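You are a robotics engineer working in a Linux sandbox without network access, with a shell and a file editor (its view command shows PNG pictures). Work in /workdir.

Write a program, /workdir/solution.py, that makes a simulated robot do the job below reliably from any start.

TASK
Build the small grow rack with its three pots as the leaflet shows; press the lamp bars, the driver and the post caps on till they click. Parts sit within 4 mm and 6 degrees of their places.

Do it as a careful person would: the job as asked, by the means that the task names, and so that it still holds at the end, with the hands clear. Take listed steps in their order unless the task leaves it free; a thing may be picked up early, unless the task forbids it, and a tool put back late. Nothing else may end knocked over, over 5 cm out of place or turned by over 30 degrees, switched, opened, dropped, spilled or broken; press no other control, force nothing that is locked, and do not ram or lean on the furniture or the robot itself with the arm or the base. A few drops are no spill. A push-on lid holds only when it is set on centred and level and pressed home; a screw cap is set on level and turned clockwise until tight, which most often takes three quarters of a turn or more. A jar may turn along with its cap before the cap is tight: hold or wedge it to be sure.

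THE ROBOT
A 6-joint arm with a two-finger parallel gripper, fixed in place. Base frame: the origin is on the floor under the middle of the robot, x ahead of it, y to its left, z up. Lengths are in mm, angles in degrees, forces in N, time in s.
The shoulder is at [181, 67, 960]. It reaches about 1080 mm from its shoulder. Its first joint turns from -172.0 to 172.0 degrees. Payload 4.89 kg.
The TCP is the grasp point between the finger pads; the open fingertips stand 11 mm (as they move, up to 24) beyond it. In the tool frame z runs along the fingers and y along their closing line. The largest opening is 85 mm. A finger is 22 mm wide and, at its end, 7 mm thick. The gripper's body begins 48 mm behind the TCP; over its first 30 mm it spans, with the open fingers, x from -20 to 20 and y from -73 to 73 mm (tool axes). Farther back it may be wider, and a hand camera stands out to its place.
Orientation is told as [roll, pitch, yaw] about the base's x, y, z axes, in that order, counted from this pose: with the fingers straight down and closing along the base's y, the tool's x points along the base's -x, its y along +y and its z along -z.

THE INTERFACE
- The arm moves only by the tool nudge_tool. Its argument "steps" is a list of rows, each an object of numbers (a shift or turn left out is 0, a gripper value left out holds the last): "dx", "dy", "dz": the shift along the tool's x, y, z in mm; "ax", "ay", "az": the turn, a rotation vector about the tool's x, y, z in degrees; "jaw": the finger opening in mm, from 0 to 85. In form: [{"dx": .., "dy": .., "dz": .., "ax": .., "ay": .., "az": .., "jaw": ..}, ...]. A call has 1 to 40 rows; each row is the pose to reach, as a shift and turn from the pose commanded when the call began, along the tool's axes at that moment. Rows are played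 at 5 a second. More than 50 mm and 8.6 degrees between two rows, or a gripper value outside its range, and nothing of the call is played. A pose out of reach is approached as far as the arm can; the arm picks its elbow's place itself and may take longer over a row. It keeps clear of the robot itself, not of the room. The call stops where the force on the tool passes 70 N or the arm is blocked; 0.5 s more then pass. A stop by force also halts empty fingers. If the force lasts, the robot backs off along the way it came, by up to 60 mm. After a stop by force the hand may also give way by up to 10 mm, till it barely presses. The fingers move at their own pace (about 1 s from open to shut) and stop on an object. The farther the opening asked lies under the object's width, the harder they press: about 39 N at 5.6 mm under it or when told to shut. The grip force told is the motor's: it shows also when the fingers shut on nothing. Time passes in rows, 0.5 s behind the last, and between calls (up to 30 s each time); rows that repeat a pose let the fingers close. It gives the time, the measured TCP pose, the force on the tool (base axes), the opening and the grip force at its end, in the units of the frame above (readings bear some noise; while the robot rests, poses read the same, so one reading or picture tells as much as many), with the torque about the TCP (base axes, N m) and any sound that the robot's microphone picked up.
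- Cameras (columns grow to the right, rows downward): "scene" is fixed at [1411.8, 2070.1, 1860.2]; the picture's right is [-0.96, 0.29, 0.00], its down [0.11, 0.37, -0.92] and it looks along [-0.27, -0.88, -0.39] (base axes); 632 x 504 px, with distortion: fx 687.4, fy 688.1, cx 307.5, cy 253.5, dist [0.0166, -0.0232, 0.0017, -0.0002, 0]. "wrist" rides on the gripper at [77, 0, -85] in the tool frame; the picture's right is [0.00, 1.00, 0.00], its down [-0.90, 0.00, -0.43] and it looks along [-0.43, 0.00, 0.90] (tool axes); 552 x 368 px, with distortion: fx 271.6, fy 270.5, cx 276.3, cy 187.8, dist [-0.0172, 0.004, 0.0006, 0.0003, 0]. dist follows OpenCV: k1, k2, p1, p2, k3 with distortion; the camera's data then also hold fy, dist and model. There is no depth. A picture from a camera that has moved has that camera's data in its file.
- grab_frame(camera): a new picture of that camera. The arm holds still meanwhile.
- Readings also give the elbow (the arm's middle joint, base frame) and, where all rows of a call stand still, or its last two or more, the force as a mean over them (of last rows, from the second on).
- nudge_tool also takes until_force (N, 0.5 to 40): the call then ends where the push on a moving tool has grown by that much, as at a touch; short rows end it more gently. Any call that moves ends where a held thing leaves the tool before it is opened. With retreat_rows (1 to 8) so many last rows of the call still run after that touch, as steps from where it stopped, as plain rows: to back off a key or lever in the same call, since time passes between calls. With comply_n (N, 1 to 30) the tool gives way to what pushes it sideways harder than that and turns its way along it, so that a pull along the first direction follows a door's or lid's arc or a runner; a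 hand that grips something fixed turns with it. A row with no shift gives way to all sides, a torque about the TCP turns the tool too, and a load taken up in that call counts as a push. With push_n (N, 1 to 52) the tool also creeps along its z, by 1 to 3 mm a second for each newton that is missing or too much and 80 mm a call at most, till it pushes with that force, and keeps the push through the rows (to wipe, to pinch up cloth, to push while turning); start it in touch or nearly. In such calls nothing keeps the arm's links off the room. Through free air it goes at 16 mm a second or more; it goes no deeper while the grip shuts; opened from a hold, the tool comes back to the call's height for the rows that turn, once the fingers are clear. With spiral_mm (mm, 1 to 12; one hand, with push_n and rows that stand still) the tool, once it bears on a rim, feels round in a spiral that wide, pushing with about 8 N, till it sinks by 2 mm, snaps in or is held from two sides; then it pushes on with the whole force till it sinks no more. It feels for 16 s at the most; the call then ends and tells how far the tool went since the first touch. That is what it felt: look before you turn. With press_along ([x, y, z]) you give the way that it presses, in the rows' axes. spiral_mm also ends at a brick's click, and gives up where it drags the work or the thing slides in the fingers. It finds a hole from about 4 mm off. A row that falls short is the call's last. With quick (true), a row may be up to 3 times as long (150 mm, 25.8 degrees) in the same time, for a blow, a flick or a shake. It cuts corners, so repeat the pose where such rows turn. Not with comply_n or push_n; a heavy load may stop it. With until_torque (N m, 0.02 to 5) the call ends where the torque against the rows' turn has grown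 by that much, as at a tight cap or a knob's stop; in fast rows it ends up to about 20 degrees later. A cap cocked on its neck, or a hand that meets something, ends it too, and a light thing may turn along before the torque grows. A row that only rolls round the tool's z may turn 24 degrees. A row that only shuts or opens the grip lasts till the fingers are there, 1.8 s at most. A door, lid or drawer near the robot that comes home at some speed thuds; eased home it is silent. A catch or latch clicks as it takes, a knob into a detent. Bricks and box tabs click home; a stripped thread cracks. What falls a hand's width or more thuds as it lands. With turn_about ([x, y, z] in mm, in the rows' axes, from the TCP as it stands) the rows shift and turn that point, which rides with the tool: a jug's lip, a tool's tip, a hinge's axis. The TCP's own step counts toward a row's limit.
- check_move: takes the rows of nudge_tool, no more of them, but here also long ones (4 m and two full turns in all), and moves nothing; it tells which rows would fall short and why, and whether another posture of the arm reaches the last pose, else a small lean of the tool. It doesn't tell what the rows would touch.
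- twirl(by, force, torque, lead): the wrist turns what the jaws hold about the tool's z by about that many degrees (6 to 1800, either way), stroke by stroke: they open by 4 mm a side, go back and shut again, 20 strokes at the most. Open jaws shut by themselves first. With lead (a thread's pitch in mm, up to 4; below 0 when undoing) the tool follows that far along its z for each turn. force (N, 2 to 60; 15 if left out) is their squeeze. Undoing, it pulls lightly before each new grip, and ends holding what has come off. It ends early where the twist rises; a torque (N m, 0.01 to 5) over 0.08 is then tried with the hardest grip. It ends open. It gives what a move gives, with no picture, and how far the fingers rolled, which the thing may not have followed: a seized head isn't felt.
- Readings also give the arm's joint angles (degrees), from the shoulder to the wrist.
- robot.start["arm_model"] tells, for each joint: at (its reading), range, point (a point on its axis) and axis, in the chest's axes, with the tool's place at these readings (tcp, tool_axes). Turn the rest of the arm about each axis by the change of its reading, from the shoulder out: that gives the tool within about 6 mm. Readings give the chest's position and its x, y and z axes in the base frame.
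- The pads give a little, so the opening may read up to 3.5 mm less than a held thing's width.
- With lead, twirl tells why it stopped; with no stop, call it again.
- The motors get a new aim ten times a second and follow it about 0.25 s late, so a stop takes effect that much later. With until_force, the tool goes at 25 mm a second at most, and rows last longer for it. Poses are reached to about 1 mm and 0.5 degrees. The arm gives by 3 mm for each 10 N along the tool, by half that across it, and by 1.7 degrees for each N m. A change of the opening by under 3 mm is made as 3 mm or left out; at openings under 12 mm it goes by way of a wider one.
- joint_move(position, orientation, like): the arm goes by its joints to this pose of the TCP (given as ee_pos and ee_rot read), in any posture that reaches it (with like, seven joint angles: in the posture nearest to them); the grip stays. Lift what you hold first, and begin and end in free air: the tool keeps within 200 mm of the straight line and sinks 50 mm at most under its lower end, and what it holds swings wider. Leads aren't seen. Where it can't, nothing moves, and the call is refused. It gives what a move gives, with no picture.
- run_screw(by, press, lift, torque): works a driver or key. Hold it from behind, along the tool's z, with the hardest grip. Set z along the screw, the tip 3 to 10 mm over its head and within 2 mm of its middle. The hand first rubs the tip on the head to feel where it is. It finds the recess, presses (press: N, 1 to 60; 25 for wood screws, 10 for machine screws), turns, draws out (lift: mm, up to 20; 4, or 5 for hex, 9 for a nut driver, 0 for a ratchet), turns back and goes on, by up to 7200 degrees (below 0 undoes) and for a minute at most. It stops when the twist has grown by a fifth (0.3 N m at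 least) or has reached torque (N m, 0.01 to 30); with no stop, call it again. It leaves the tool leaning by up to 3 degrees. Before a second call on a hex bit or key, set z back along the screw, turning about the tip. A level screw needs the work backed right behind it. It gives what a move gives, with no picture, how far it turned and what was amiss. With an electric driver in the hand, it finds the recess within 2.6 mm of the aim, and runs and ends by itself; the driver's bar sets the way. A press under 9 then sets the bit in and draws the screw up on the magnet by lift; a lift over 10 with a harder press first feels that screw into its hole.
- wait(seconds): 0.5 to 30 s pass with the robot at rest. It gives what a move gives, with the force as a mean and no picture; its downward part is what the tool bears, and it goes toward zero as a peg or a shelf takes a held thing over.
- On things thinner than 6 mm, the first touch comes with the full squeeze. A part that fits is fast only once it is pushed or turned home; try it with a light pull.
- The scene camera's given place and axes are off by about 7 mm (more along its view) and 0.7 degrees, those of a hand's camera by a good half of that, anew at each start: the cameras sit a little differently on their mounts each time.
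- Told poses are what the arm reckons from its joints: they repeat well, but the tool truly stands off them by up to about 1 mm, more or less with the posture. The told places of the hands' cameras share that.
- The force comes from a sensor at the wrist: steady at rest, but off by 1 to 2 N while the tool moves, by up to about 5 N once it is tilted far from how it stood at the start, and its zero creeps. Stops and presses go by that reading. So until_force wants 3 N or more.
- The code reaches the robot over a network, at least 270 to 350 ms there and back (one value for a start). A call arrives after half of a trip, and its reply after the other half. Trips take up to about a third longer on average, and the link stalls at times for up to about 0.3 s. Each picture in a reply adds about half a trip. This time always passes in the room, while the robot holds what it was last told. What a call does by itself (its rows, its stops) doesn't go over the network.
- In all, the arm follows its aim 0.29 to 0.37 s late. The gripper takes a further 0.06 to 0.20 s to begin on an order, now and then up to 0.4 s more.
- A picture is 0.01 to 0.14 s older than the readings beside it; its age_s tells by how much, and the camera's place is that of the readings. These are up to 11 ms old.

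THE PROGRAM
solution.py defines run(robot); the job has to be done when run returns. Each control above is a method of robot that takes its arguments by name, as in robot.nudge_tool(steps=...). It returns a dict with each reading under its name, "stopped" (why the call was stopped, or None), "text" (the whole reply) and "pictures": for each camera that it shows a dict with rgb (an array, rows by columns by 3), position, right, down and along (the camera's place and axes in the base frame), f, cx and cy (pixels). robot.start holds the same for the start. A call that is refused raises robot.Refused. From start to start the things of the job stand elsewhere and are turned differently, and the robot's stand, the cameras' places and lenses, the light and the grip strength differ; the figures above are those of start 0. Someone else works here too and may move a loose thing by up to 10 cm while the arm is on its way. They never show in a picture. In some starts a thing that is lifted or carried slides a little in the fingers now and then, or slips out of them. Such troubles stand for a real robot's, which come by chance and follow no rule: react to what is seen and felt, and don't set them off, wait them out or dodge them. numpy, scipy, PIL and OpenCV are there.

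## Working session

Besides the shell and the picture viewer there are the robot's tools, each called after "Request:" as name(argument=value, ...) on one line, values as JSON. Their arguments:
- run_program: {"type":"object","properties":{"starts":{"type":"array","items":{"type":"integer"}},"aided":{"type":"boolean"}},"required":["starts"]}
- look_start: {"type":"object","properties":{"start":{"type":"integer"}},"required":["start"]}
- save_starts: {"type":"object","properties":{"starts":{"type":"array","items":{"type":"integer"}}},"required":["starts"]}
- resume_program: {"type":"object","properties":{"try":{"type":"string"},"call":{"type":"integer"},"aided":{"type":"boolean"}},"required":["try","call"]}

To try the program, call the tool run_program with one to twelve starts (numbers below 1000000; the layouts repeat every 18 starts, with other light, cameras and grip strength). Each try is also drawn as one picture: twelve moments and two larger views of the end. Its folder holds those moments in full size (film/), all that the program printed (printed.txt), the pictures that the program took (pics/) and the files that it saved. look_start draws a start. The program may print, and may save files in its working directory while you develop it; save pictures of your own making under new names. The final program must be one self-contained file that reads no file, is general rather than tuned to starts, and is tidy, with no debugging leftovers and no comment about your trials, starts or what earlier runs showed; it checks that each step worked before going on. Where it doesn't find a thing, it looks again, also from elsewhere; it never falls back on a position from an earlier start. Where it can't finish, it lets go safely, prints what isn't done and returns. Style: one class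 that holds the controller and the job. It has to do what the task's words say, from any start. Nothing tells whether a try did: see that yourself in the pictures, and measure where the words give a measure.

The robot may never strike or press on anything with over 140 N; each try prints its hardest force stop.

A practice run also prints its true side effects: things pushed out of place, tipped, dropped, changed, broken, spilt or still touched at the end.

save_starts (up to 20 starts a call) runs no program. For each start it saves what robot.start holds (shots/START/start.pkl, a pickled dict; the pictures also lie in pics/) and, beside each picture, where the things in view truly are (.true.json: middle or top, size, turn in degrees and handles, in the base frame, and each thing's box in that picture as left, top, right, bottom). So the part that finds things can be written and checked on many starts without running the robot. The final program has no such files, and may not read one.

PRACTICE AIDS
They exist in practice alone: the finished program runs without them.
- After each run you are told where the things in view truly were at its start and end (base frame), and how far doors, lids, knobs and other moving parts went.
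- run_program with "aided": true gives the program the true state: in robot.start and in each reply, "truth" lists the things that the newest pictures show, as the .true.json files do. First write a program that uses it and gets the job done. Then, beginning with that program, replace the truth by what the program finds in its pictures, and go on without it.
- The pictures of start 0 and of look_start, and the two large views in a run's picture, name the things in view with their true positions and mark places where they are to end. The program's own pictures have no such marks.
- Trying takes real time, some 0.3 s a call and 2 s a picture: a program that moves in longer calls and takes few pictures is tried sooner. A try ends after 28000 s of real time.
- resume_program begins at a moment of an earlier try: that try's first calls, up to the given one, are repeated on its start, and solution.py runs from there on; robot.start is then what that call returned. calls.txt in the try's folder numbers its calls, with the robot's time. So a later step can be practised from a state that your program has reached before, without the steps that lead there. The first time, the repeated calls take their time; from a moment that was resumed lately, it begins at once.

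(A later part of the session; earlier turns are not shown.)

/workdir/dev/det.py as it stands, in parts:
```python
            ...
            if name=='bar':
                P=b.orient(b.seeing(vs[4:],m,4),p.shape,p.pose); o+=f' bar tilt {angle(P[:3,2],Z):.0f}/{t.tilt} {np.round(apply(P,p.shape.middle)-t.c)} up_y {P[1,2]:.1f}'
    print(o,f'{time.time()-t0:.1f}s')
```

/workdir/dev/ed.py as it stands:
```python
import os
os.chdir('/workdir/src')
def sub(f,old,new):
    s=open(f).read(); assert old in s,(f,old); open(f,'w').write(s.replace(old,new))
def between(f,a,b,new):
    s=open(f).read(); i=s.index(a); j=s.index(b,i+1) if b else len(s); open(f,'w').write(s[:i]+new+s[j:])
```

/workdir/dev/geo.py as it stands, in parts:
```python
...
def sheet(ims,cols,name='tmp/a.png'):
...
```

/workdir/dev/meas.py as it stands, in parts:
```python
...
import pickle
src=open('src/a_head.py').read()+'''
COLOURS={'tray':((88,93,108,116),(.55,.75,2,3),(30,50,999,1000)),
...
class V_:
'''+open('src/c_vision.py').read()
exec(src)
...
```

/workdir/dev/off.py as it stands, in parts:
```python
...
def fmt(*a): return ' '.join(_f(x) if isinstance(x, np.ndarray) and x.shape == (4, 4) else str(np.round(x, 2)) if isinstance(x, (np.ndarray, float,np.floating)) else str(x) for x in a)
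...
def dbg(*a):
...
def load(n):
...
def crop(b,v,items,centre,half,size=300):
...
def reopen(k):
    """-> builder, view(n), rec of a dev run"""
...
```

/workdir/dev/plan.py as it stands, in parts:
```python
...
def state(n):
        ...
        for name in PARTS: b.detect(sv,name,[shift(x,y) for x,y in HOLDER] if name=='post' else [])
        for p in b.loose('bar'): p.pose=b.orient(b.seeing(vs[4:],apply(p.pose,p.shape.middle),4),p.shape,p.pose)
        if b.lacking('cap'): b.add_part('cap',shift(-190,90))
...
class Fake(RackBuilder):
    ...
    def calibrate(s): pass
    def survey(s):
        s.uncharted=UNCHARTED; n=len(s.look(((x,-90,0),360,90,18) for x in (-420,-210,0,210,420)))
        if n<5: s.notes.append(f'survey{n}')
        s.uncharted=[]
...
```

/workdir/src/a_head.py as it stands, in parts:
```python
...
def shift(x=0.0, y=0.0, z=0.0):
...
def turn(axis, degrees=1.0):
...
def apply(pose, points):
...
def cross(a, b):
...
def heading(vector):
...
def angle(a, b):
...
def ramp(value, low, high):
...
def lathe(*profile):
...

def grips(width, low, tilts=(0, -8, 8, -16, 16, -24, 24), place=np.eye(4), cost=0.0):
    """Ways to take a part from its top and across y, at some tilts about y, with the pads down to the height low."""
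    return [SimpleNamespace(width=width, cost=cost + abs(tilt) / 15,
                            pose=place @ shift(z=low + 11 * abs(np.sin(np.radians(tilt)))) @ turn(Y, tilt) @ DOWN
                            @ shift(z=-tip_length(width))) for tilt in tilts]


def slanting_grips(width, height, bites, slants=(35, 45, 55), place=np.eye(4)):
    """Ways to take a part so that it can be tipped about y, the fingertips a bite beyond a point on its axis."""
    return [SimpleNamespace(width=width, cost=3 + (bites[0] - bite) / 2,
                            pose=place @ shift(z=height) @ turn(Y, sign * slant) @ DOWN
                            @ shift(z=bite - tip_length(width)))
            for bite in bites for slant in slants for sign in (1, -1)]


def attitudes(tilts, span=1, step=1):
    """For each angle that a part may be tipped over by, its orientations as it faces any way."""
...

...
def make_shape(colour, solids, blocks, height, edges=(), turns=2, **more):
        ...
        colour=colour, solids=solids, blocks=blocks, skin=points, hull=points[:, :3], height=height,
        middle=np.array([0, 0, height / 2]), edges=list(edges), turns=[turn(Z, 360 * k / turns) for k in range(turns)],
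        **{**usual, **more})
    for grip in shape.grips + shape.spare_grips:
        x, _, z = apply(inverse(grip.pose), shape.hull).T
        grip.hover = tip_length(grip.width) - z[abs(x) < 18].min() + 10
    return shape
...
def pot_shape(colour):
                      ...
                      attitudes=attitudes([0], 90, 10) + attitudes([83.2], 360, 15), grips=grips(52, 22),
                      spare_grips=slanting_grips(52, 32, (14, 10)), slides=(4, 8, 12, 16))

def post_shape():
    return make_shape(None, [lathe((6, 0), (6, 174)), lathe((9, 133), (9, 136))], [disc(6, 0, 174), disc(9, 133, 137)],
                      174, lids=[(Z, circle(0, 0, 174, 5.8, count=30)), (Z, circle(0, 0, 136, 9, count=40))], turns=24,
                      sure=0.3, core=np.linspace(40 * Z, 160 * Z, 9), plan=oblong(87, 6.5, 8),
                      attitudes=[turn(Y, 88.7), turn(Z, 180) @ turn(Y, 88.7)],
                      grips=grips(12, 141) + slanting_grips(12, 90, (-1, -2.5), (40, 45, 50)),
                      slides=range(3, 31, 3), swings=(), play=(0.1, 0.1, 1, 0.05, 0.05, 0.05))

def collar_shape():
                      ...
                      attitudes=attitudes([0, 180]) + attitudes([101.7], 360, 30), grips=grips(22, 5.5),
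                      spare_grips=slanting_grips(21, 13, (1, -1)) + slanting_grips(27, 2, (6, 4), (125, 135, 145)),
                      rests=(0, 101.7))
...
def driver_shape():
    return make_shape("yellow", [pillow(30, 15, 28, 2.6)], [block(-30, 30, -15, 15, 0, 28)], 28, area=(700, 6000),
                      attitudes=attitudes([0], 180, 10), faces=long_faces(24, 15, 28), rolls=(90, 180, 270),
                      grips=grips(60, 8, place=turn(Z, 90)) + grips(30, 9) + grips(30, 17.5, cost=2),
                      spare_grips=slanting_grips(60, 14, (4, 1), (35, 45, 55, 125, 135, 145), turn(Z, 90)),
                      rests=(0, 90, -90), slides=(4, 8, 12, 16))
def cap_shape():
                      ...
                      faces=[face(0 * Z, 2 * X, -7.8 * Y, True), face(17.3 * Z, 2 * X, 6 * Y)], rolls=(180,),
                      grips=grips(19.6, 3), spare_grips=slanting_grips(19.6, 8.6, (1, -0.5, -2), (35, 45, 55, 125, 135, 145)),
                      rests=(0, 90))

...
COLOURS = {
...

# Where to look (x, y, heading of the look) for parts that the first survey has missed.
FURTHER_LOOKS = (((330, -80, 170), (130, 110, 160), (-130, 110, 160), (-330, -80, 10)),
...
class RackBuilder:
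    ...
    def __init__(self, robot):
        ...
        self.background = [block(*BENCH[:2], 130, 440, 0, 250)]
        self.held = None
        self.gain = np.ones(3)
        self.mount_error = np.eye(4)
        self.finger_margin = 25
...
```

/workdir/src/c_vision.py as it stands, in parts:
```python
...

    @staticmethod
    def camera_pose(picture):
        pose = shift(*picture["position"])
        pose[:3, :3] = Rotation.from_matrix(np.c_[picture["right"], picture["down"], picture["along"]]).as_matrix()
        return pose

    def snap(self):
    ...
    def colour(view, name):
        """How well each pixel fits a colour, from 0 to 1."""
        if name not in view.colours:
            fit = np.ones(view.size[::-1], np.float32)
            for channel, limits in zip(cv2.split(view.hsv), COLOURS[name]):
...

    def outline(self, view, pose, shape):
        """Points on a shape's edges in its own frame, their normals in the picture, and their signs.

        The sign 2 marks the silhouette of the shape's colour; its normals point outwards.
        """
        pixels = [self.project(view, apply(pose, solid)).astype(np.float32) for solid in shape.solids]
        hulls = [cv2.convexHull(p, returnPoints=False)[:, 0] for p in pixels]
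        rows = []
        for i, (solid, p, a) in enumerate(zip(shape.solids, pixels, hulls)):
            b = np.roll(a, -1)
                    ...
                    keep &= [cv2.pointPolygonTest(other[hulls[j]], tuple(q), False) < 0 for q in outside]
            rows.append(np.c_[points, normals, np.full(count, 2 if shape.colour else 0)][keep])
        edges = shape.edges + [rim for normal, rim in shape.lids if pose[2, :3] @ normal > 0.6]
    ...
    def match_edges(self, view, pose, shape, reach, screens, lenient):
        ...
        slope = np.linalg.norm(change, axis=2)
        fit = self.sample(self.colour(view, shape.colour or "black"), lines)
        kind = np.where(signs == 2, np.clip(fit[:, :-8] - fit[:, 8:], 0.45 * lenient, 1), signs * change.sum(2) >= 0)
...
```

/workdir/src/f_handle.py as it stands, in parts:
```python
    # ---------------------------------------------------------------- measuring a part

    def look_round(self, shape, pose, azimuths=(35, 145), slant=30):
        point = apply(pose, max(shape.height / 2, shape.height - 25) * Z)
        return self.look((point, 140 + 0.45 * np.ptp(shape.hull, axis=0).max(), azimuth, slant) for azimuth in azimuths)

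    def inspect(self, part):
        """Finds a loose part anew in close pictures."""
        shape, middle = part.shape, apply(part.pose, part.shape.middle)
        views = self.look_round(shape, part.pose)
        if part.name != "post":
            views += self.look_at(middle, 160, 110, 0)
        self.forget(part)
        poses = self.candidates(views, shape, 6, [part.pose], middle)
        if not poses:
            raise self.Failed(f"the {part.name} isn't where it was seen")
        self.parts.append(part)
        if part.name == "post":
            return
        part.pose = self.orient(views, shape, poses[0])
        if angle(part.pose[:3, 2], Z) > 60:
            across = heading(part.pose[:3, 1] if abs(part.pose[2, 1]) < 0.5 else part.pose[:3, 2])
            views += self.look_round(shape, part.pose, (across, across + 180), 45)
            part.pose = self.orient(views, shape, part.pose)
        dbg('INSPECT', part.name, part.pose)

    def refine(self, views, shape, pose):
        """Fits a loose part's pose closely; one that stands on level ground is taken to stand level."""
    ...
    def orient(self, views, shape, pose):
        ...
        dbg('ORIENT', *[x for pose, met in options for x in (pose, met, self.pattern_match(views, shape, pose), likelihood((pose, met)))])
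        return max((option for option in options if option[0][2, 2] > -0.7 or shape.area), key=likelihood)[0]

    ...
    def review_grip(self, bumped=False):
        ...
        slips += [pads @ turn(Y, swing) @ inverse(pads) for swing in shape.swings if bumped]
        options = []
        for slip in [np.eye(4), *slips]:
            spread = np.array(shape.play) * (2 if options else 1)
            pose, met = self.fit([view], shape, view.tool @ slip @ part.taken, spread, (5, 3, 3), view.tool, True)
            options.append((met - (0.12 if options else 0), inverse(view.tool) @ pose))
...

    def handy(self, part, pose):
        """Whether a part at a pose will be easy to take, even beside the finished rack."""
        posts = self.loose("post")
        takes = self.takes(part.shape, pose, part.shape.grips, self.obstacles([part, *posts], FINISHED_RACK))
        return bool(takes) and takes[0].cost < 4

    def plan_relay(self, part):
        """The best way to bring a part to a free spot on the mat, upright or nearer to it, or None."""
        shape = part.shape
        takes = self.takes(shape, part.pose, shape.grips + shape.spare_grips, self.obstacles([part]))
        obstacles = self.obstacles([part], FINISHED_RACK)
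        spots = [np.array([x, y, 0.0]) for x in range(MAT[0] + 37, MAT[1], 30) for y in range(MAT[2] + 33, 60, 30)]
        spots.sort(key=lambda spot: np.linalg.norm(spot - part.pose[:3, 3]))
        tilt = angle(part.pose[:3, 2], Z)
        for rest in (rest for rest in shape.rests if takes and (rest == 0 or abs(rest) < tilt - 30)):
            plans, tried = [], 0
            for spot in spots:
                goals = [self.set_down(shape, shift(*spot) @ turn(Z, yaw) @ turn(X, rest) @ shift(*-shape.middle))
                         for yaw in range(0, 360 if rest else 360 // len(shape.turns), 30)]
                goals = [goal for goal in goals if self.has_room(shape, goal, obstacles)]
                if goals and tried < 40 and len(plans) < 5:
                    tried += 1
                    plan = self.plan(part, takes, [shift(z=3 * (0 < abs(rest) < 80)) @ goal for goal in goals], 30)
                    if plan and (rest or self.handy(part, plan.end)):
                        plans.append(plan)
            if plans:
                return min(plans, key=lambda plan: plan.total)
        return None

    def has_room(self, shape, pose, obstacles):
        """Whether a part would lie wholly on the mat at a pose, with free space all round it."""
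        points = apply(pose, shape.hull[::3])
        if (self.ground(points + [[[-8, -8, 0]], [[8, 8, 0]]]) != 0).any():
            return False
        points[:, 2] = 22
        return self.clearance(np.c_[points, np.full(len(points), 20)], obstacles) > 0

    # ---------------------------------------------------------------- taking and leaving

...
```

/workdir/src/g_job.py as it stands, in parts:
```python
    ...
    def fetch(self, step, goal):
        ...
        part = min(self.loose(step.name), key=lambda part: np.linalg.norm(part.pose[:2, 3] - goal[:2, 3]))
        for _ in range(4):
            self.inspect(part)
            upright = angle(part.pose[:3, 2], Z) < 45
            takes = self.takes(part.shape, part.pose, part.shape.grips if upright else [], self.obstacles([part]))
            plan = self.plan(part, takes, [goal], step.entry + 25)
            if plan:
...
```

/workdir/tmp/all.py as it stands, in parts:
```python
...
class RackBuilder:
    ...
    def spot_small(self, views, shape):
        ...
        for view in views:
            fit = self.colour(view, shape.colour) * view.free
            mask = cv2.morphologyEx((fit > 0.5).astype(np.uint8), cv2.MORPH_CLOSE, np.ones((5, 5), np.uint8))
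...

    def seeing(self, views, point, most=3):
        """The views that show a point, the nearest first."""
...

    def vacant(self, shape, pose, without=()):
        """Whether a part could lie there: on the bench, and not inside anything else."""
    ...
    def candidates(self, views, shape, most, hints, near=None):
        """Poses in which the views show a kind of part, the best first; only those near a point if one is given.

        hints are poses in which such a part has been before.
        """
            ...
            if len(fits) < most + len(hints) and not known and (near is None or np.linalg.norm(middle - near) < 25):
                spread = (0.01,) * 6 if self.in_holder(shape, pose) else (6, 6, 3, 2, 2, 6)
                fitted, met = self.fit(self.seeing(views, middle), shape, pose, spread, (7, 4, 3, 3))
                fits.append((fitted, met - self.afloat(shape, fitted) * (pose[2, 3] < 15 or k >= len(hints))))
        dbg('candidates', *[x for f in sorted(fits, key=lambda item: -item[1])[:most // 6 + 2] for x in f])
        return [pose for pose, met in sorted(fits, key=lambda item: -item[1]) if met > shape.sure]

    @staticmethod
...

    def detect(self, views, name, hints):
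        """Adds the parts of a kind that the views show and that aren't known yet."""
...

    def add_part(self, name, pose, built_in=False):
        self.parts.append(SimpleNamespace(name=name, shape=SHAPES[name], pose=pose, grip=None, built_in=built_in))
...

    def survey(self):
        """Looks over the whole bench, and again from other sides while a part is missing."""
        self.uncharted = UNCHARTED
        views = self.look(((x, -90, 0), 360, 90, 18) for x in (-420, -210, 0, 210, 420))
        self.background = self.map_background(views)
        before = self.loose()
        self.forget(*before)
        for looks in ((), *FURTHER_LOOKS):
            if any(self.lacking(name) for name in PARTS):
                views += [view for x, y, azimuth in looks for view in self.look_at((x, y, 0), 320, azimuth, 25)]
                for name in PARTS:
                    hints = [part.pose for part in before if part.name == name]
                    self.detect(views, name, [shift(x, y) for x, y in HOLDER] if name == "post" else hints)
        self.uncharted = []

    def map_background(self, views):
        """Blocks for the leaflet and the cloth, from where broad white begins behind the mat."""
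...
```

View /workdir/tmp/a.png

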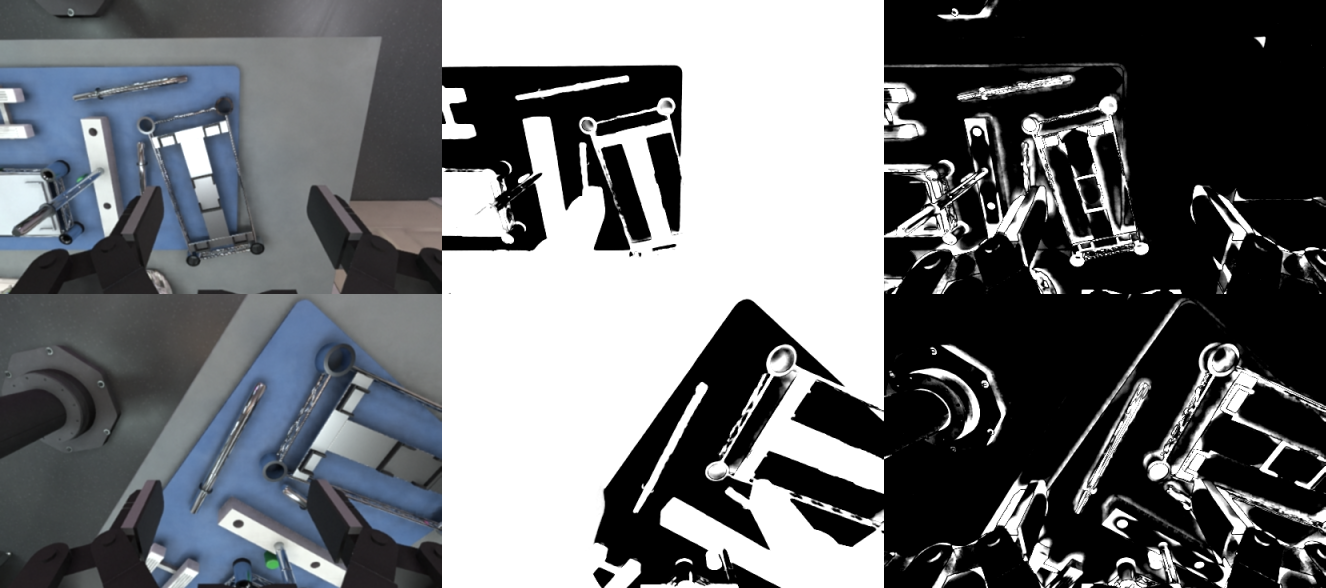

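```bash
cd /workdir && python3 - <<'E'
exec(open('dev/ed.py').read())
sub('c_vision.py','''        """How well each pixel fits a colour, from 0 to 1."""
        if name not in view.colours:
''','''        """How well each pixel fits a colour, from 0 to 1. Chrome is whatever stands out from the ground round it."""
        if name == "chrome" and name not in view.colours:
            change = np.log((view.rgb + 12) / (cv2.medianBlur(view.rgb.clip(0, 255).astype(np.uint8), 45) + 12.0))
            fit = ramp(0.4 * abs(change.mean(2)) + abs(change[..., 2] - change[..., 0]), 0.1, 0.25)
            view.colours[name] = cv2.morphologyEx(fit.astype(np.float32), cv2.MORPH_CLOSE, np.ones((3, 3), np.uint8))
        if name not in view.colours:
''')
sub('c_vision.py','np.full(count, 2 if shape.colour else 0)','np.full(count, 0 if self.stands(shape, pose) else 2)')
sub('c_vision.py','self.colour(view, shape.colour or "black")','self.colour(view, shape.colour)')
sub('c_vision.py','''    def outline(self''','''    @staticmethod
    def stands(shape, pose):
        """Whether this is an upright post, which mirrors its surroundings and so has no colour of its own."""
        return shape is SHAPES["post"] and pose[2, 2] > 0.9

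    def outline(self''')
between('e_find.py','    @staticmethod\n    def in_holder','    @staticmethod\n    def rolled','')
sub('e_find.py','''                spread = (0.01,) * 6 if self.in_holder(shape, pose) else (6, 6, 3, 2, 2, 6)
                fitted, met = self.fit(self.seeing(views, middle), shape, pose, spread, (7, 4, 3, 3))
''','''                freedom = ((0.01,) * 6, (3,)) if self.stands(shape, pose) else ((6, 6, 3, 2, 2, 6), (7, 4, 3, 3))
                fitted, met = self.fit(self.seeing(views, apply(pose, shape.core)), shape, pose, *freedom)
''')
between('e_find.py','    def seeing(','    def vacant(','''    def seeing(self, views, points, most=3):
        """The views that show most of some points, the nearest first."""
        views = [view for view in views if self.sample(view.free, self.project(view, [points])).mean() > 0.5]
        return sorted(views, key=lambda view: np.linalg.norm(view.pose[:3, 3] - points.mean(0)))[:most]

''')
sub('a_head.py','return make_shape(None, [lathe((6, 0)','return make_shape("chrome", [lathe((6, 0)')
sub('a_head.py','sure=0.3, core=np.linspace(40 * Z, 160 * Z, 9), plan=oblong(87, 6.5, 8),','sure=0.45, core=np.linspace(40 * Z, 160 * Z, 9), plan=oblong(87, 6.5, 8), plan_colour="chrome",')
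E
sed -i 's/b.seeing(vs\[4:\],m,4)/b.seeing(vs[4:],m[None],4)/' dev/det.py; sed -i 's/b.seeing(vs\[4:\],apply(p.pose,p.shape.middle),4)/b.seeing(vs[4:],apply(p.pose,p.shape.core),4)/' dev/plan.py
cat > tmp/p.py <<'E'
exec(open('dev/off.py').read())
sh=SHAPES['post']
for run,n0 in eval(sys.argv[1]):
    b,view,R=reopen(run); 
    ns=[n for n in sorted(R['views']) if n>=n0][:5] if n0 else sorted(R['views'])[9:14]
    sv=[view(n) for n in ns]
    if n0: b.forget(*b.loose())
    for name in PARTS:
        if name!='post': b.detect(sv,name,[])
    print(run,'standing',[round(b.fit(b.seeing(sv,apply(shift(x,y),sh.core)),sh,shift(x,y),(.01,)*6,(3,))[1],2) for x,y in HOLDER])
    rough=[p for p in b.spot_long(sv,sh) if b.vacant(sh,p)]; out=[]
    for k,p in enumerate(rough[:24]):
        f,m=b.fit(b.seeing(sv,apply(p,sh.core)),sh,p,(6,6,3,2,2,6),(7,4,3,3)); out.append((round(m-b.afloat(sh,f),2),k,apply(f,sh.middle).round().tolist(),round(heading(f[:3,2]))))
    print(*sorted(out,reverse=True)[:8])
E
export OMP_NUM_THREADS=1 OPENBLAS_NUM_THREADS=1; (python3 tmp/p.py "(('024_start13',199),('024_start3',189))" > tmp/o1 & python3 tmp/p.py "(('020_start13',535),('020_start12',0),('020_start1',0))" >tmp/o2; wait; cat tmp/o1 tmp/o2) | sed -e 's/np.float64//g; s/np.//g; s/\.0,/,/g; s/\.0\]/]/g'
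```

```text
024_start13 standing [(0.22), (0.71), (0.12), 0]
((0.64), 0, [-274, -195, 7], 9) ((0.63), 2, [-271, -194, 8], 9) ((0.55), 1, [-273, -195, 7], -171) ((0.49), 18, [155, 99, 7], -179) ((0.47), 17, [156, 99, 7], -1) ((0.47), 3, [-258, -192, 7], -171) ((0.46), 21, [112, 99, 7], -1) ((0.44), 22, [111, 99, 7], -179)
024_start3 standing [(0.58), (0.65), (0.09), 0]
((0.49), 1, [351, -36, 8], -96) ((0.39), 0, [351, -35, 8], 84) ((0.31), 23, [356, 10, 8], -96) ((0.31), 16, [347, -71, 7], 84) ((0.27), 22, [355, 8, 8], 84) ((0.27), 17, [347, -70, 8], -96) ((0.17), 13, [-448, -82, 7], -30) ((0.17), 2, [-415, -103, 7], 147)
020_start13 standing [(0.13), (0.21), (0.1), 0]
((0.52), 15, [284, 173, 2], -7) ((0.5), 14, [283, 173, 2], 176) ((0.42), 9, [-684, 88, -0], -19) ((0.42), 8, [-683, 88, -0], 162) ((0.25), 22, [70, -126, 1], -90) ((0.24), 11, [445, -30, 8], -90) ((0.24), 10, [445, -32, 8], 90) ((0.24), 7, [288, 121, 1], -179)
020_start12 standing [(0.68), (0.75), (0.8), 0]
((0.38), 23, [-8, 103, 3], -1) ((0.35), 22, [-397, -66, 8], -69) ((0.28), 0, [-385, -96, 7], 114) ((0.27), 21, [-398, -67, 8], 113) ((0.27), 1, [-386, -95, 6], -65) ((0.24), 14, [-414, -104, 7], 113) ((0.18), 19, [-86, -230, 5], 1) ((0.18), 15, [-417, -100, 8], -67)
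020_start1 standing [(0.76), (0.74), (0.76), 0]
((0.54), 21, [433, 15, 7], 90) ((0.52), 22, [433, 19, 1], -90) ((0.45), 23, [108, 99, 7], -1) ((0.43), 16, [-166, 97, 7], -178) ((0.33), 20, [-125, 99, 5], -178) ((0.3), 5, [-401, -43, 11], -81) ((0.27), 19, [-124, 99, 5], 0) ((0.27), 15, [-165, 99, 6], 0)
```

```bash
cd /workdir && python3 - <<'E'
exec(open('dev/ed.py').read())
between('c_vision.py','    @staticmethod\n    def colour(','    # ------','''    def colour(self, view, name):
        """How well each pixel fits a colour, from 0 to 1. Chrome is whatever stands out from the ground round it."""
        if name in view.colours:
            return view.colours[name]
        fit = np.ones(view.size[::-1], np.float32)
        if name == "chrome":
            mat, value = self.colour(view, "mat"), view.hsv[..., 2].clip(0, 255)
            mat_round, value_round = (cv2.medianBlur(image.astype(np.uint8), 45) for image in (255 * mat, value))
            contrast = ramp(abs(np.log((value + 12) / (value_round + 12.0))), 0.2, 0.4)
            contrast = cv2.morphologyEx(contrast.astype(np.float32), cv2.MORPH_CLOSE, np.ones((5, 5), np.uint8))
            fit *= (1 - mat) * np.maximum(mat_round / 255, contrast)
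        for channel, limits in zip(cv2.split(view.hsv), COLOURS.get(name, ())):
            if limits:
                fit *= ramp(channel, *limits[:2]) * ramp(channel, *limits[:1:-1])
        return view.colours.setdefault(name, fit)

''')
sub('a_head.py','''attitudes=[turn(Y, 88.7), turn(Z, 180) @ turn(Y, 88.7)],''','''attitudes=[turn(Y, 88.7)], rolls=(180,),
                      faces=[face(z * Z - 6 * X, -4 * Y, 7 * Z, z > 87) for z in (134.5, 39.5)],''')
sub('f_handle.py','''        if part.name != "post":
            views += self.look_at(middle, 160, 110, 0)''','''        if not self.stands(shape, part.pose):
            views += self.look_at(middle, 160, 110, 0)''')
sub('f_handle.py','''        if part.name == "post":
            return
''','''        if self.stands(shape, poses[0]):
            return
''')
sub('f_handle.py','option[0][2, 2] > -0.7 or shape.area','option[0][2, 2] > -0.7 or shape.area')
sub('f_handle.py','''        if part.name != "post":
            pose, met = self.fit([self.snap()]''','''        if not self.stands(part.shape, part.pose):
            pose, met = self.fit([self.snap()]''')
E
cat >> tmp/p.py <<'E'
    for ns in {'024_start13':[(221,223,225),(215,217,219)],'024_start3':[(199,201,203)]}.get(run,[]):
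        vs=[view(n) for n in ns]; b.forget(*[p for p in b.loose('post') if p.pose[2,2]<.5]); VERB[0]=1
        m=b.drop(vs[2],vs[2].lens[:2,2],8); c=b.candidates(vs,sh,6,[],m)
        if c: print(fmt(b.orient(vs,sh,c[0])))
        VERB[0]=0
E
export OMP_NUM_THREADS=1 OPENBLAS_NUM_THREADS=1; (python3 tmp/p.py "(('024_start13',199),('024_start3',189))" > tmp/o1 & python3 tmp/p.py "(('020_start13',535),('020_start12',0),('020_start1',0))" >tmp/o2; wait; cat tmp/o1 tmp/o2) | sed -e 's/np.float64//g; s/np.//g; s/\.0,/,/g; s/\.0\]/]/g' | cut -c1-200
```

```text
024_start13 standing [(0.22), (0.71), (0.12), 0]
((0.53), 6, [-694, 101, 0], 159) ((0.53), 0, [-274, -195, 6], 9) ((0.52), 7, [292, 173, 1], 176) ((0.5), 3, [-674, 94, -0], 159) ((0.44), 2, [-268, 45, 6], 83) ((0.41), 5, [-479, 224, 3], -1) ((0.38),
candidates [-359.8 -208.1 6.9|61.5 89.8 70.5] 0.44
candidates [-281.8 -110.9 6.9|-17.2 89.1 67.8] 0.42
024_start3 standing [(0.58), (0.65), (0.09), 0]
((0.59), 0, [351, -35, 10], 83) ((0.32), 9, [-673, 77, -0], 161) ((0.29), 1, [343, -110, 8], 85) ((0.26), 6, [-514, -45, 9], 150) ((0.25), 10, [86, 192, 1], -4) ((0.25), 7, [59, 195, 2], 176) ((0.24),
candidates [337.9 -122.5 4.8|-13.5 89.2 69] 0.4 [341.7 -85.5 6.2|-6.7 89.1 75.1] 0.36
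020_start13 standing [(0.13), (0.21), (0.1), 0]
((0.52), 9, [289, 173, 1], 176) ((0.43), 7, [-483, 230, 2], -2) ((0.41), 4, [-682, 88, 0], 162) ((0.4), 8, [-447, 229, 3], -2) ((0.09), 10, [-68, -203, 6], 90) ((0.08), 13, [-68, -187, 6], 90) ((0.08)
020_start12 standing [(0.68), (0.75), (0.8), 0]
((0.33), 3, [171, 173, 1], 171) ((0.33), 2, [150, 177, 1], 171) ((0.3), 7, [46, 191, 1], 176) ((0.29), 11, [185, 171, 2], 166) ((0.29), 9, [62, 189, 1], 178) ((0.29), 1, [158, 175, 1], 171) ((0.28), 6
020_start1 standing [(0.76), (0.74), (0.76), 0]
((0.5), 2, [289, 173, 1], 176) ((0.42), 1, [-481, 226, 3], -1) ((0.39), 0, [-446, 226, 3], -1)
```

```bash
cd /workdir && cat > tmp/q.py <<'E'
exec(open('dev/off.py').read())
sh=SHAPES['post']; b,view,R=reopen('024_start13'); vs=[view(n) for n in (221,223,225)]; b.forget(*b.loose('post'))
P=b.set_down(sh,shift(-274,-195)@turn(Z,9)@sh.attitudes[0]@shift(z=-87))
P,m=b.fit(vs,sh,P,(6,6,3,2,2,6),(7,4,3,3)); print(fmt(P,m)); ims=[]
for v in vs: ims.append(crop(b,v,[(sh,P)],apply(P,140*Z),42,400))
for v in vs:
    w=SimpleNamespace(**vars(v)); w.rgb=np.dstack([255*b.colour(v,'chrome')]*3); ims.append(crop(b,w,[(sh,P)],apply(P,140*Z),42,400))
geo.sheet(ims,3)
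E
python3 tmp/q.py
```

```text
[-359.8 -208.0 7.0|72.0 89.7 80.9] 0.5
```

View /workdir/tmp/a.png

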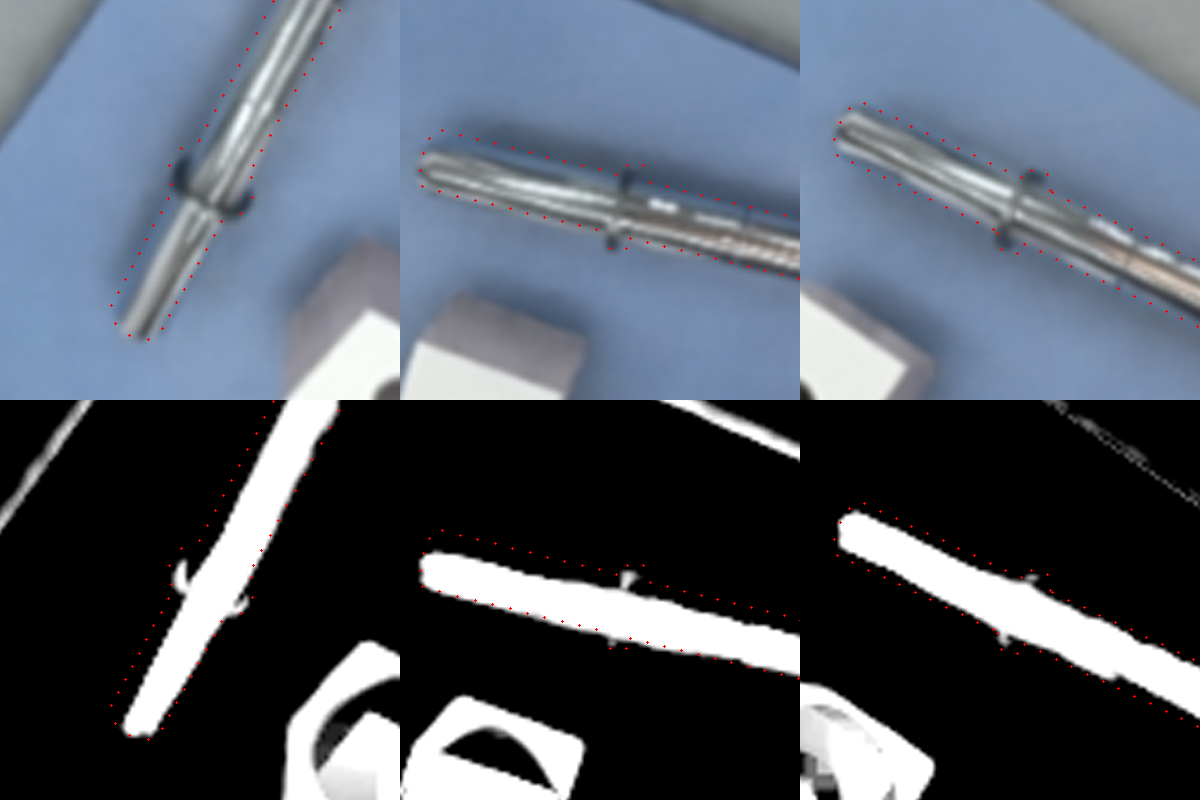

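```bash
cd /workdir && python3 - <<'E'
exec(open('dev/ed.py').read())
sub('c_vision.py','''        pixels = [self.project(view, apply(pose, solid)).astype(np.float32) for solid in shape.solids]
''','''        solids = shape.solids
        if shape.colour == "chrome" and not self.stands(shape, pose):
            solids = [solids[0] * [0.72, 0.72, 1] + 2.2 * pose[2, :3], *solids[1:]]
        pixels = [self.project(view, apply(pose, solid)).astype(np.float32) for solid in solids]
''')
sub('c_vision.py','enumerate(zip(shape.solids, pixels, hulls))','enumerate(zip(solids, pixels, hulls))')
sub('c_vision.py','''        The sign 2 marks the silhouette of the shape's colour; its normals point outwards.
''','''        The sign 2 marks the silhouette of the shape's colour; its normals point outwards. Of a lying post only a
        band along its top is seen, as its flanks mirror the ground.
''')
sub('a_head.py','faces=[face(z * Z - 6 * X, -4 * Y, 7 * Z, z > 87) for z in (134.5, 39.5)],','''faces=[face(z * Z + 6 * out, 4 * cross(Z, out), 7 * Z, z > 87)
                             for z in (134.5, 39.5) for out in (X, Y, -X, -Y)],''')
sub('a_head.py','plan=oblong(87, 6.5, 8)','plan=oblong(87, 4.5, 11)')
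E
export OMP_NUM_THREADS=1 OPENBLAS_NUM_THREADS=1; (python3 tmp/p.py "(('024_start13',199),('024_start3',189))" > tmp/o1 & python3 tmp/p.py "(('020_start13',535),('020_start1',0))" >tmp/o2; wait; cat tmp/o1 tmp/o2) | sed -e 's/np.float64//g; s/np.//g; s/\.0,/,/g; s/\.0\]/]/g' | cut -c1-170
```

```text
024_start13 standing [(0.22), (0.71), (0.12), 0]
((0.78), 0, [-275, -195, 9], 9) ((0.49), 1, [-276, -23, 5], 84) ((0.33), 2, [-279, -52, 5], 85) ((0.14), 3, [-194, -9, 6], 91)
candidates [-360.0 -208.0 7.1|-5.2 89.4 4] 0.81 [-377.0 -210.8 7.5|-3.9 89.6 5.3] 0.68
ORIENT [-360.1 -207.9 7.1|6.8 89.5 16] 0.81 0.1 0.82 [-188.6 -180.2 9.0|170.8 89.3 -0] 0.78 -0.12 0.72
[-360.1 -207.9 7.1|6.8 89.5 16]
candidates [-280.5 -110.6 9.1|-177.8 89.2 -91.6] 0.71
ORIENT [-280.5 -110.8 9.2|-168.3 89.1 -82.2] 0.76 0.0 0.71 [-269.0 62.5 6.6|17.9 89.1 -75.9] 0.8 -0.0 0.8
[-269.0 62.5 6.6|17.9 89.1 -75.9]
024_start3 standing [(0.58), (0.65), (0.09), 0]
((0.64), 0, [351, -36, 9], 84) ((0.53), 1, [347, -70, 9], 83) ((0.49), 3, [194, 193, 1], 4) ((0.48), 4, [172, 192, 1], 4) ((0.43), 2, [344, -101, 10], 84) ((0.42), 11, [1
candidates [339.7 -122.5 9.6|-176.9 88.9 -93.6] 0.63
ORIENT [339.7 -122.6 9.7|-116.9 87.6 -33.5] 0.68 -0.13 0.6 [360.0 50.1 6.3|75.4 85.7 -21.2] 0.71 0.14 0.73
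[360.0 50.1 6.3|75.4 85.7 -21.2]
020_start13 standing [(0.13), (0.21), (0.1), 0]
((0.4), 2, [-672, 86, -0], 162) ((0.38), 8, [70, -142, 5], 90) ((0.32), 11, [-434, 225, 2], 179) ((0.25), 6, [70, -204, 6], 90) ((0.23), 9, [70, -167, 5], 90) ((0.15), 3,
020_start1 standing [(0.76), (0.74), (0.76), 0]
((0.22), 2, [341, -49, 8], 92) ((0.2), 1, [340, -70, 9], 93) ((0.1), 0, [343, -12, 6], 90)
```

```bash
cd /workdir && python3 - <<'E'
exec(open('dev/ed.py').read())
between('a_head.py','def grips(','def attitudes(','''def grips(width, low, tilts=(0, -8, 8, -16, 16, -24, 24), place=np.eye(4), cost=0.0):
    """Ways to take a part from its top and across y, at some tilts about y, with the pads down to the height low."""
    return [SimpleNamespace(width=width, cost=cost + abs(tilt) / 15, play=None,
                            pose=place @ shift(z=low + 11 * abs(np.sin(np.radians(tilt)))) @ turn(Y, tilt) @ DOWN
                            @ shift(z=-tip_length(width))) for tilt in tilts]


def slanting_grips(width, height, bites, slants=(35, 45, 55), place=np.eye(4)):
    """Ways to take a part so that it can be tipped about y, the fingertips a bite beyond a point on its axis."""
    return [SimpleNamespace(width=width, cost=3 + (bites[0] - bite) / 2, play=(0.8, 0.2, 1, 0.3, 1.5, 0.3),
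                            pose=place @ shift(z=height) @ turn(Y, sign * slant) @ DOWN
                            @ shift(z=bite - tip_length(width)))
            for bite in bites for slant in slants for sign in (1, -1)]


''')
sub('a_head.py','spare_grips=slanting_grips(52, 32, (14, 10)),','spare_grips=slanting_grips(52, 32, (14, 10), (35, 45, 55, 83)),')
sub('a_head.py','slanting_grips(12, 90, (-1, -2.5), (40, 45, 50)),','slanting_grips(12, 90, (-1, -2.5), (40, 45, 50)),\n                      spare_grips=slanting_grips(12, 90, (5,), (90,)),')
sub('a_head.py','sure=0.45, core=np.linspace(40','sure=0.5, core=np.linspace(40')
sub('a_head.py','spare_grips=slanting_grips(21, 13, (1, -1)) + slanting_grips(27, 2, (6, 4), (125, 135, 145)),','''spare_grips=(slanting_grips(21, 13, (1, -1)) + slanting_grips(27, 2, (6, 4), (125, 135, 145))
                                   + slanting_grips(27, 2, (8,), (100, 180))),''')
sub('a_head.py','''attitudes=attitudes([0], 180, 10), faces''','''attitudes=attitudes([0], 180, 10) + [[turn(Z, yaw) @ turn(Y, 90) for yaw in range(0, 90, 10)]],
                      faces''')
sub('a_head.py','''spare_grips=slanting_grips(60, 14, (4, 1), (35, 45, 55, 125, 135, 145), turn(Z, 90)),''','''spare_grips=(slanting_grips(60, 14, (4, 1), (35, 45, 55, 90, 125, 135, 145, 180), turn(Z, 90))
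                                   + slanting_grips(30, 14, (3,), (35, 45, 55, 90))
                                   + slanting_grips(28, 0, (5,), (0, 180), shift(z=14) @ turn(X, 90))),''')
sub('a_head.py','''spare_grips=slanting_grips(19.6, 8.6, (1, -0.5, -2), (35, 45, 55, 125, 135, 145)),''','''
                      spare_grips=(slanting_grips(19.6, 8.6, (1, -0.5, -2), (35, 45, 55, 125, 135, 145))
                                   + slanting_grips(19.6, 8.6, (5.5,), (90, 180))
                                   + slanting_grips(17.3, 0, (6,), (0,), shift(z=8.6) @ turn(X, 90))),''')
sub('a_head.py','grips=grips(19.6, 3), \n','grips=grips(19.6, 3),\n')
sub('a_head.py','        self.held = None\n','        self.held = None\n        self.phantoms = []\n')
# finding
sub('e_find.py','''                fits.append((fitted, met - self.afloat(shape, fitted) * (pose[2, 3] < 15 or k >= len(hints))))
''','''                met -= self.afloat(shape, fitted) * (pose[2, 3] < 15 or k >= len(hints))
                fits.append((fitted, met + 0.15 * self.stands(shape, pose)))
''')
sub('e_find.py','''        return [pose for pose, met in sorted(fits, key=lambda item: -item[1]) if met > shape.sure]
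''','''        return sorted(fits, key=lambda item: -item[1])
''')
sub('e_find.py','''"""Poses in which the views show a kind of part, the best first; only those near a point if one is given.

        hints are poses in which such a part has been before.''','''"""Poses in which the views show a kind of part and how well they fit, the best first.

        hints are poses in which such a part has been before. If near is given, only poses near that point count.''')
between('e_find.py','    def detect(','    def add_part','''    def detect(self, views, name, hints, strictness=1.0):
        """Adds the parts of a kind that the views show and that aren't known yet."""
        shape, built = SHAPES[name], [part for part in self.parts if part.built_in and part.name != name]
        for pose, met in self.candidates(views, shape, 12 * self.lacking(name), hints) if self.lacking(name) else ():
            letdowns = sum(other is shape and np.linalg.norm(apply(pose, shape.middle) - place) < 20
                           for other, place in self.phantoms)
            if (self.lacking(name) and met > shape.sure * (strictness + 0.25 * letdowns)
                    and self.vacant(shape, pose, built if pose[2, 3] > 15 else ())):
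                self.add_part(name, pose)

''')
between('e_find.py','    def survey(','    def map_background','''    def survey(self):
        """Looks over the whole bench, and again from other sides while a part is missing."""
        self.uncharted = UNCHARTED
        views = self.look([((x, -90, 0), 360, 90, 18) for x in (420, 210, 0, -210, -420)] + [HOLDER_LOOK])
        self.background = self.map_background(views)
        before = self.loose()
        self.forget(*before)
        for looks, strictness in zip(((), *FURTHER_LOOKS), (1.2, 1.1, 1.0)):
            if any(self.lacking(name) for name in PARTS):
                views += [view for x, y, azimuth in looks for view in self.look_at((x, y, 0), 320, azimuth, 25)]
                for name in PARTS:
                    hints = [shift(x, y) for x, y in HOLDER] * (name == "post")
                    self.detect(views, name, hints + [part.pose for part in before if part.name == name], strictness)
        self.uncharted = []

''')
sub('a_head.py','# Where to look (x','HOLDER_LOOK = ((-215, -35, 70), 340, 160, 30)\n# Where to look (x')
between('f_handle.py','    def inspect(','    def refine(','''    def inspect(self, part):
        """Finds a loose part anew in close pictures."""
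        shape, middle = part.shape, apply(part.pose, part.shape.middle)
        views = self.look_round(shape, part.pose)
        if not self.stands(shape, part.pose):
            views += self.look_at(middle, 140 + 0.3 * shape.size, 110, 0)
        self.forget(part)
        (pose, met), *_ = self.candidates(views, shape, 8, [part.pose], middle)
        if met < shape.sure:
            self.phantoms.append((shape, middle))
            raise self.Failed(f"the {part.name} isn't where it was seen")
        self.parts.append(part)
        part.pose = pose if self.stands(shape, pose) else self.orient(views, shape, pose)
        if angle(part.pose[:3, 2], Z) > 60:
            side = heading(part.pose[:3, 1] if abs(part.pose[2, 1]) < 0.5 else part.pose[:3, 2])
            views += self.look_round(shape, part.pose, side + np.arange(0, 360, 90 if shape.area else 180), 45)
            part.pose = self.orient(views, shape, part.pose)
        dbg('INSPECT', part.name, part.pose)

''')
sub('f_handle.py','''        point = apply(pose, max(shape.height / 2, shape.height - 25) * Z)
        return self.look((point, 140 + 0.45 * np.ptp(shape.hull, axis=0).max(), azimuth, slant) for azimuth in azimuths)''','''        point = apply(pose, shape.middle + 50 * Z * self.stands(shape, pose))
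        return self.look((point, 140 + 0.45 * shape.size, azimuth, slant) for azimuth in azimuths)''')
sub('a_head.py','''        middle=np.array([0, 0, height / 2]), edges=list(edges), turns=[turn(Z, 360 * k / turns) for k in range(turns)],
        **{**usual, **more})''','''        size=np.ptp(points, axis=0).max(), middle=np.array([0, 0, height / 2]), edges=list(edges),
        turns=[turn(Z, 360 * k / turns) for k in range(turns)], **{**usual, **more})''')
sub('a_head.py','''        grip.hover =''','''        grip.slant = angle(grip.pose[:3, 2], -Z)
        grip.hover =''')
sub('f_handle.py','''        options = []
        for slip in [np.eye(4), *slips]:
            spread = np.array(shape.play) * (2 if options else 1)
            pose, met = self.fit([view], shape, view.tool @ slip @ part.taken, spread, (5, 3, 3), view.tool, True)''','''        axes, options = view.tool @ turn(Y, heading(part.taken[[2, 0], 2] + (1e-3, 0))), []
        for slip in [np.eye(4), *slips]:
            spread = np.array(part.plan.grip.play or shape.play) * (2 if options else 1)
            pose, met = self.fit([view], shape, view.tool @ slip @ part.taken, spread, (5, 3, 3), axes, True)''')
between('f_handle.py','    def handy(','    def has_room(','''    def handy(self, part, pose):
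        """Whether a part at a pose will be easy to take or to right, even beside the finished rack."""
        shape, tilt = part.shape, angle(pose[:3, 2], Z)
        grips = shape.grips + [grip for grip in shape.spare_grips if grip.slant < tilt - 20 or 0 < shape.rests[-1] < 80]
        takes = self.takes(shape, pose, grips, self.obstacles([part, *self.loose("post")], FINISHED_RACK))
        return bool(takes) and takes[0].cost < (4 if tilt < 45 else 10)

    def plan_relay(self, part):
        """The best way to bring a part to a free spot on the mat, as nearly upright as can be, or None."""
        shape, tilt = part.shape, angle(part.pose[:3, 2], Z)
        takes = self.takes(shape, part.pose, shape.grips + shape.spare_grips, self.obstacles([part]))
        obstacles = self.obstacles([part], FINISHED_RACK)
        spots = [np.array([x, y, 0.0]) for x in range(MAT[0] + 37, MAT[1], 30) for y in range(MAT[2] + 33, 60, 30)]
        spots.sort(key=lambda spot: np.linalg.norm(spot - part.pose[:3, 3]))
        rests = [turn(X, rest) for rest in shape.rests if rest == 0 or abs(rest) < tilt - 30]
        rests += [shift(*-part.pose[:3, 3]) @ part.pose] * (tilt > 45)
        for rest in rests if takes else ():
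            lean = angle(rest[:3, 2], Z)
            falls = 10 < lean < 60
            plans, tried = [], 0
            for spot in spots:
                goals = (self.set_down(shape, shift(*spot) @ turn(Z, yaw) @ rest @ shift(*-shape.middle))
                         for yaw in range(0, 360 if lean else 360 // len(shape.turns), 30))
                goals = [shift(z=3 * falls) @ goal for goal in goals if self.has_room(shape, goal, obstacles)]
                if goals and lean > 60:
                    goals = [goal for goal in goals if self.handy(part, goal)]
                if goals:
                    tried += 1
                    plan = self.plan(part, takes, goals, 30)
                    if plan and (lean or self.handy(part, plan.end)):
                        plans.append(plan)
                if tried > 30 or len(plans) > 3:
                    break
            if plans:
                return min(plans, key=lambda plan: plan.total)
        return None

''')
sub('f_handle.py','grip.slant < tilt - 20 or 0 < shape.rests[-1] < 80]','grip.slant < tilt - 20 or shape.name == "bar"]')
sub('f_handle.py',' or shape.name == "bar"]',' or part.name == "bar"]')
sub('g_job.py','''            upright = angle(part.pose[:3, 2], Z) < 45
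            takes = self.takes(part.shape, part.pose, part.shape.grips if upright else [], self.obstacles([part]))
''','''            takes = self.takes(part.shape, part.pose, part.shape.grips, self.obstacles([part]))
''')
sub('g_job.py','for _ in range(4):','for _ in range(5):')
E
python3 - <<'E'
import pickle,numpy as np
exec(open('/workdir/dev/off.py').read())
import os; os.remove('/workdir/data/p4.pkl')
f='/workdir/data/p14.pkl'; d=pickle.load(open(f,'rb')); 
for i,(n,p) in enumerate(d[4]):
    if n=='cap' and p[1,3]>140: d[4][i]=(n,shift(-50,145,9.3)@turn(X,180))
pickle.dump(d,open(f,'wb'))
E
sed -i 's/for x in (-420,-210,0,210,420)))/for x in (420,210,0,-210,-420))+s.look_at(*HOLDER_LOOK))/; s/if n<5: s.notes/if n<6: s.notes/' dev/plan.py
export OMP_NUM_THREADS=1 OPENBLAS_NUM_THREADS=1; time python3 dev/plan.py "range(18)"
```

```text
0: CRASH line 1479, in tidy
    self.relay(part)
    ~~~~~~~~~~^^^^^^
  File "/workdir/tmp/all.py", line 1465, in relay
    plan = self.plan_relay(part)
  File "/workdir/tmp/all.py", line 1342, in plan_relay
    rests += [shift(*-part.pose[:3, 3]) @ part.pose] * (tilt > 45)
             ~~~~~~~~~~~~~~~~~~~~~~~~~~~~~~~~~~~~~~~~^~~~~~~~~~~~~
TypeError: can't multiply sequence by non-int of type 'numpy.bool'
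 cpu2 
1: ok cpu16 survey5
2: CRASH tch
    if not self.relay(part):
           ~~~~~~~~~~^^^^^^
  File "/workdir/tmp/all.py", line 1465, in relay
    plan = self.plan_relay(part)
  File "/workdir/tmp/all.py", line 1342, in plan_relay
    rests += [shift(*-part.pose[:3, 3]) @ part.pose] * (tilt > 45)
             ~~~~~~~~~~~~~~~~~~~~~~~~~~~~~~~~~~~~~~~~^~~~~~~~~~~~~
TypeError: can't multiply sequence by non-int of type 'numpy.bool'
 cpu10 
5: CRASH tch
    if not self.relay(part):
           ~~~~~~~~~~^^^^^^
  File "/workdir/tmp/all.py", line 1465, in relay
    plan = self.plan_relay(part)
  File "/workdir/tmp/all.py", line 1342, in plan_relay
    rests += [shift(*-part.pose[:3, 3]) @ part.pose] * (tilt > 45)
             ~~~~~~~~~~~~~~~~~~~~~~~~~~~~~~~~~~~~~~~~^~~~~~~~~~~~~
TypeError: can't multiply sequence by non-int of type 'numpy.bool'
 cpu11 
6: CRASH tch
    if not self.relay(part):
           ~~~~~~~~~~^^^^^^
  File "/workdir/tmp/all.py", line 1465, in relay
    plan = self.plan_relay(part)
  File "/workdir/tmp/all.py", line 1342, in plan_relay
    rests += [shift(*-part.pose[:3, 3]) @ part.pose] * (tilt > 45)
             ~~~~~~~~~~~~~~~~~~~~~~~~~~~~~~~~~~~~~~~~^~~~~~~~~~~~~
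TypeError: can't multiply sequence by non-int of type 'numpy.bool'
 cpu10 
7: CRASH tch
    if not self.relay(part):
           ~~~~~~~~~~^^^^^^
  File "/workdir/tmp/all.py", line 1465, in relay
    plan = self.plan_relay(part)
  File "/workdir/tmp/all.py", line 1342, in plan_relay
    rests += [shift(*-part.pose[:3, 3]) @ part.pose] * (tilt > 45)
             ~~~~~~~~~~~~~~~~~~~~~~~~~~~~~~~~~~~~~~~~^~~~~~~~~~~~~
TypeError: can't multiply sequence by non-int of type 'numpy.bool'
 cpu14 
8: CRASH line 1479, in tidy
    self.relay(part)
    ~~~~~~~~~~^^^^^^
  File "/workdir/tmp/all.py", line 1465, in relay
    plan = self.plan_relay(part)
  File "/workdir/tmp/all.py", line 1342, in plan_relay
    rests += [shift(*-part.pose[:3, 3]) @ part.pose] * (tilt > 45)
             ~~~~~~~~~~~~~~~~~~~~~~~~~~~~~~~~~~~~~~~~^~~~~~~~~~~~~
TypeError: can't multiply sequence by non-int of type 'numpy.bool'
 cpu4 
9: ok cpu18 frame:c7/24/24
10: CRASH tch
    if not self.relay(part):
           ~~~~~~~~~~^^^^^^
  File "/workdir/tmp/all.py", line 1465, in relay
    plan = self.plan_relay(part)
  File "/workdir/tmp/all.py", line 1342, in plan_relay
    rests += [shift(*-part.pose[:3, 3]) @ part.pose] * (tilt > 45)
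             ~~~~~~~~~~~~~~~~~~~~~~~~~~~~~~~~~~~~~~~~^~~~~~~~~~~~~
TypeError: can't multiply sequence by non-int of type 'numpy.bool'
 cpu15 
11: CRASH line 1479, in tidy
    self.relay(part)
    ~~~~~~~~~~^^^^^^
  File "/workdir/tmp/all.py", line 1465, in relay
    plan = self.plan_relay(part)
  File "/workdir/tmp/all.py", line 1342, in plan_relay
    rests += [shift(*-part.pose[:3, 3]) @ part.pose] * (tilt > 45)
             ~~~~~~~~~~~~~~~~~~~~~~~~~~~~~~~~~~~~~~~~^~~~~~~~~~~~~
TypeError: can't multiply sequence by non-int of type 'numpy.bool'
 cpu4 
14: CRASH line 1479, in tidy
    self.relay(part)
    ~~~~~~~~~~^^^^^^
  File "/workdir/tmp/all.py", line 1465, in relay
    plan = self.plan_relay(part)
  File "/workdir/tmp/all.py", line 1342, in plan_relay
    rests += [shift(*-part.pose[:3, 3]) @ part.pose] * (tilt > 45)
             ~~~~~~~~~~~~~~~~~~~~~~~~~~~~~~~~~~~~~~~~^~~~~~~~~~~~~
TypeError: can't multiply sequence by non-int of type 'numpy.bool'
 cpu4 
15: CRASH tch
    if not self.relay(part):
           ~~~~~~~~~~^^^^^^
  File "/workdir/tmp/all.py", line 1465, in relay
    plan = self.plan_relay(part)
  File "/workdir/tmp/all.py", line 1342, in plan_relay
    rests += [shift(*-part.pose[:3, 3]) @ part.pose] * (tilt > 45)
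             ~~~~~~~~~~~~~~~~~~~~~~~~~~~~~~~~~~~~~~~~^~~~~~~~~~~~~
TypeError: can't multiply sequence by non-int of type 'numpy.bool'
 cpu15 
6 plain ok
real	2m0.243s
user	3m46.697s
sys	0m1.097s
```

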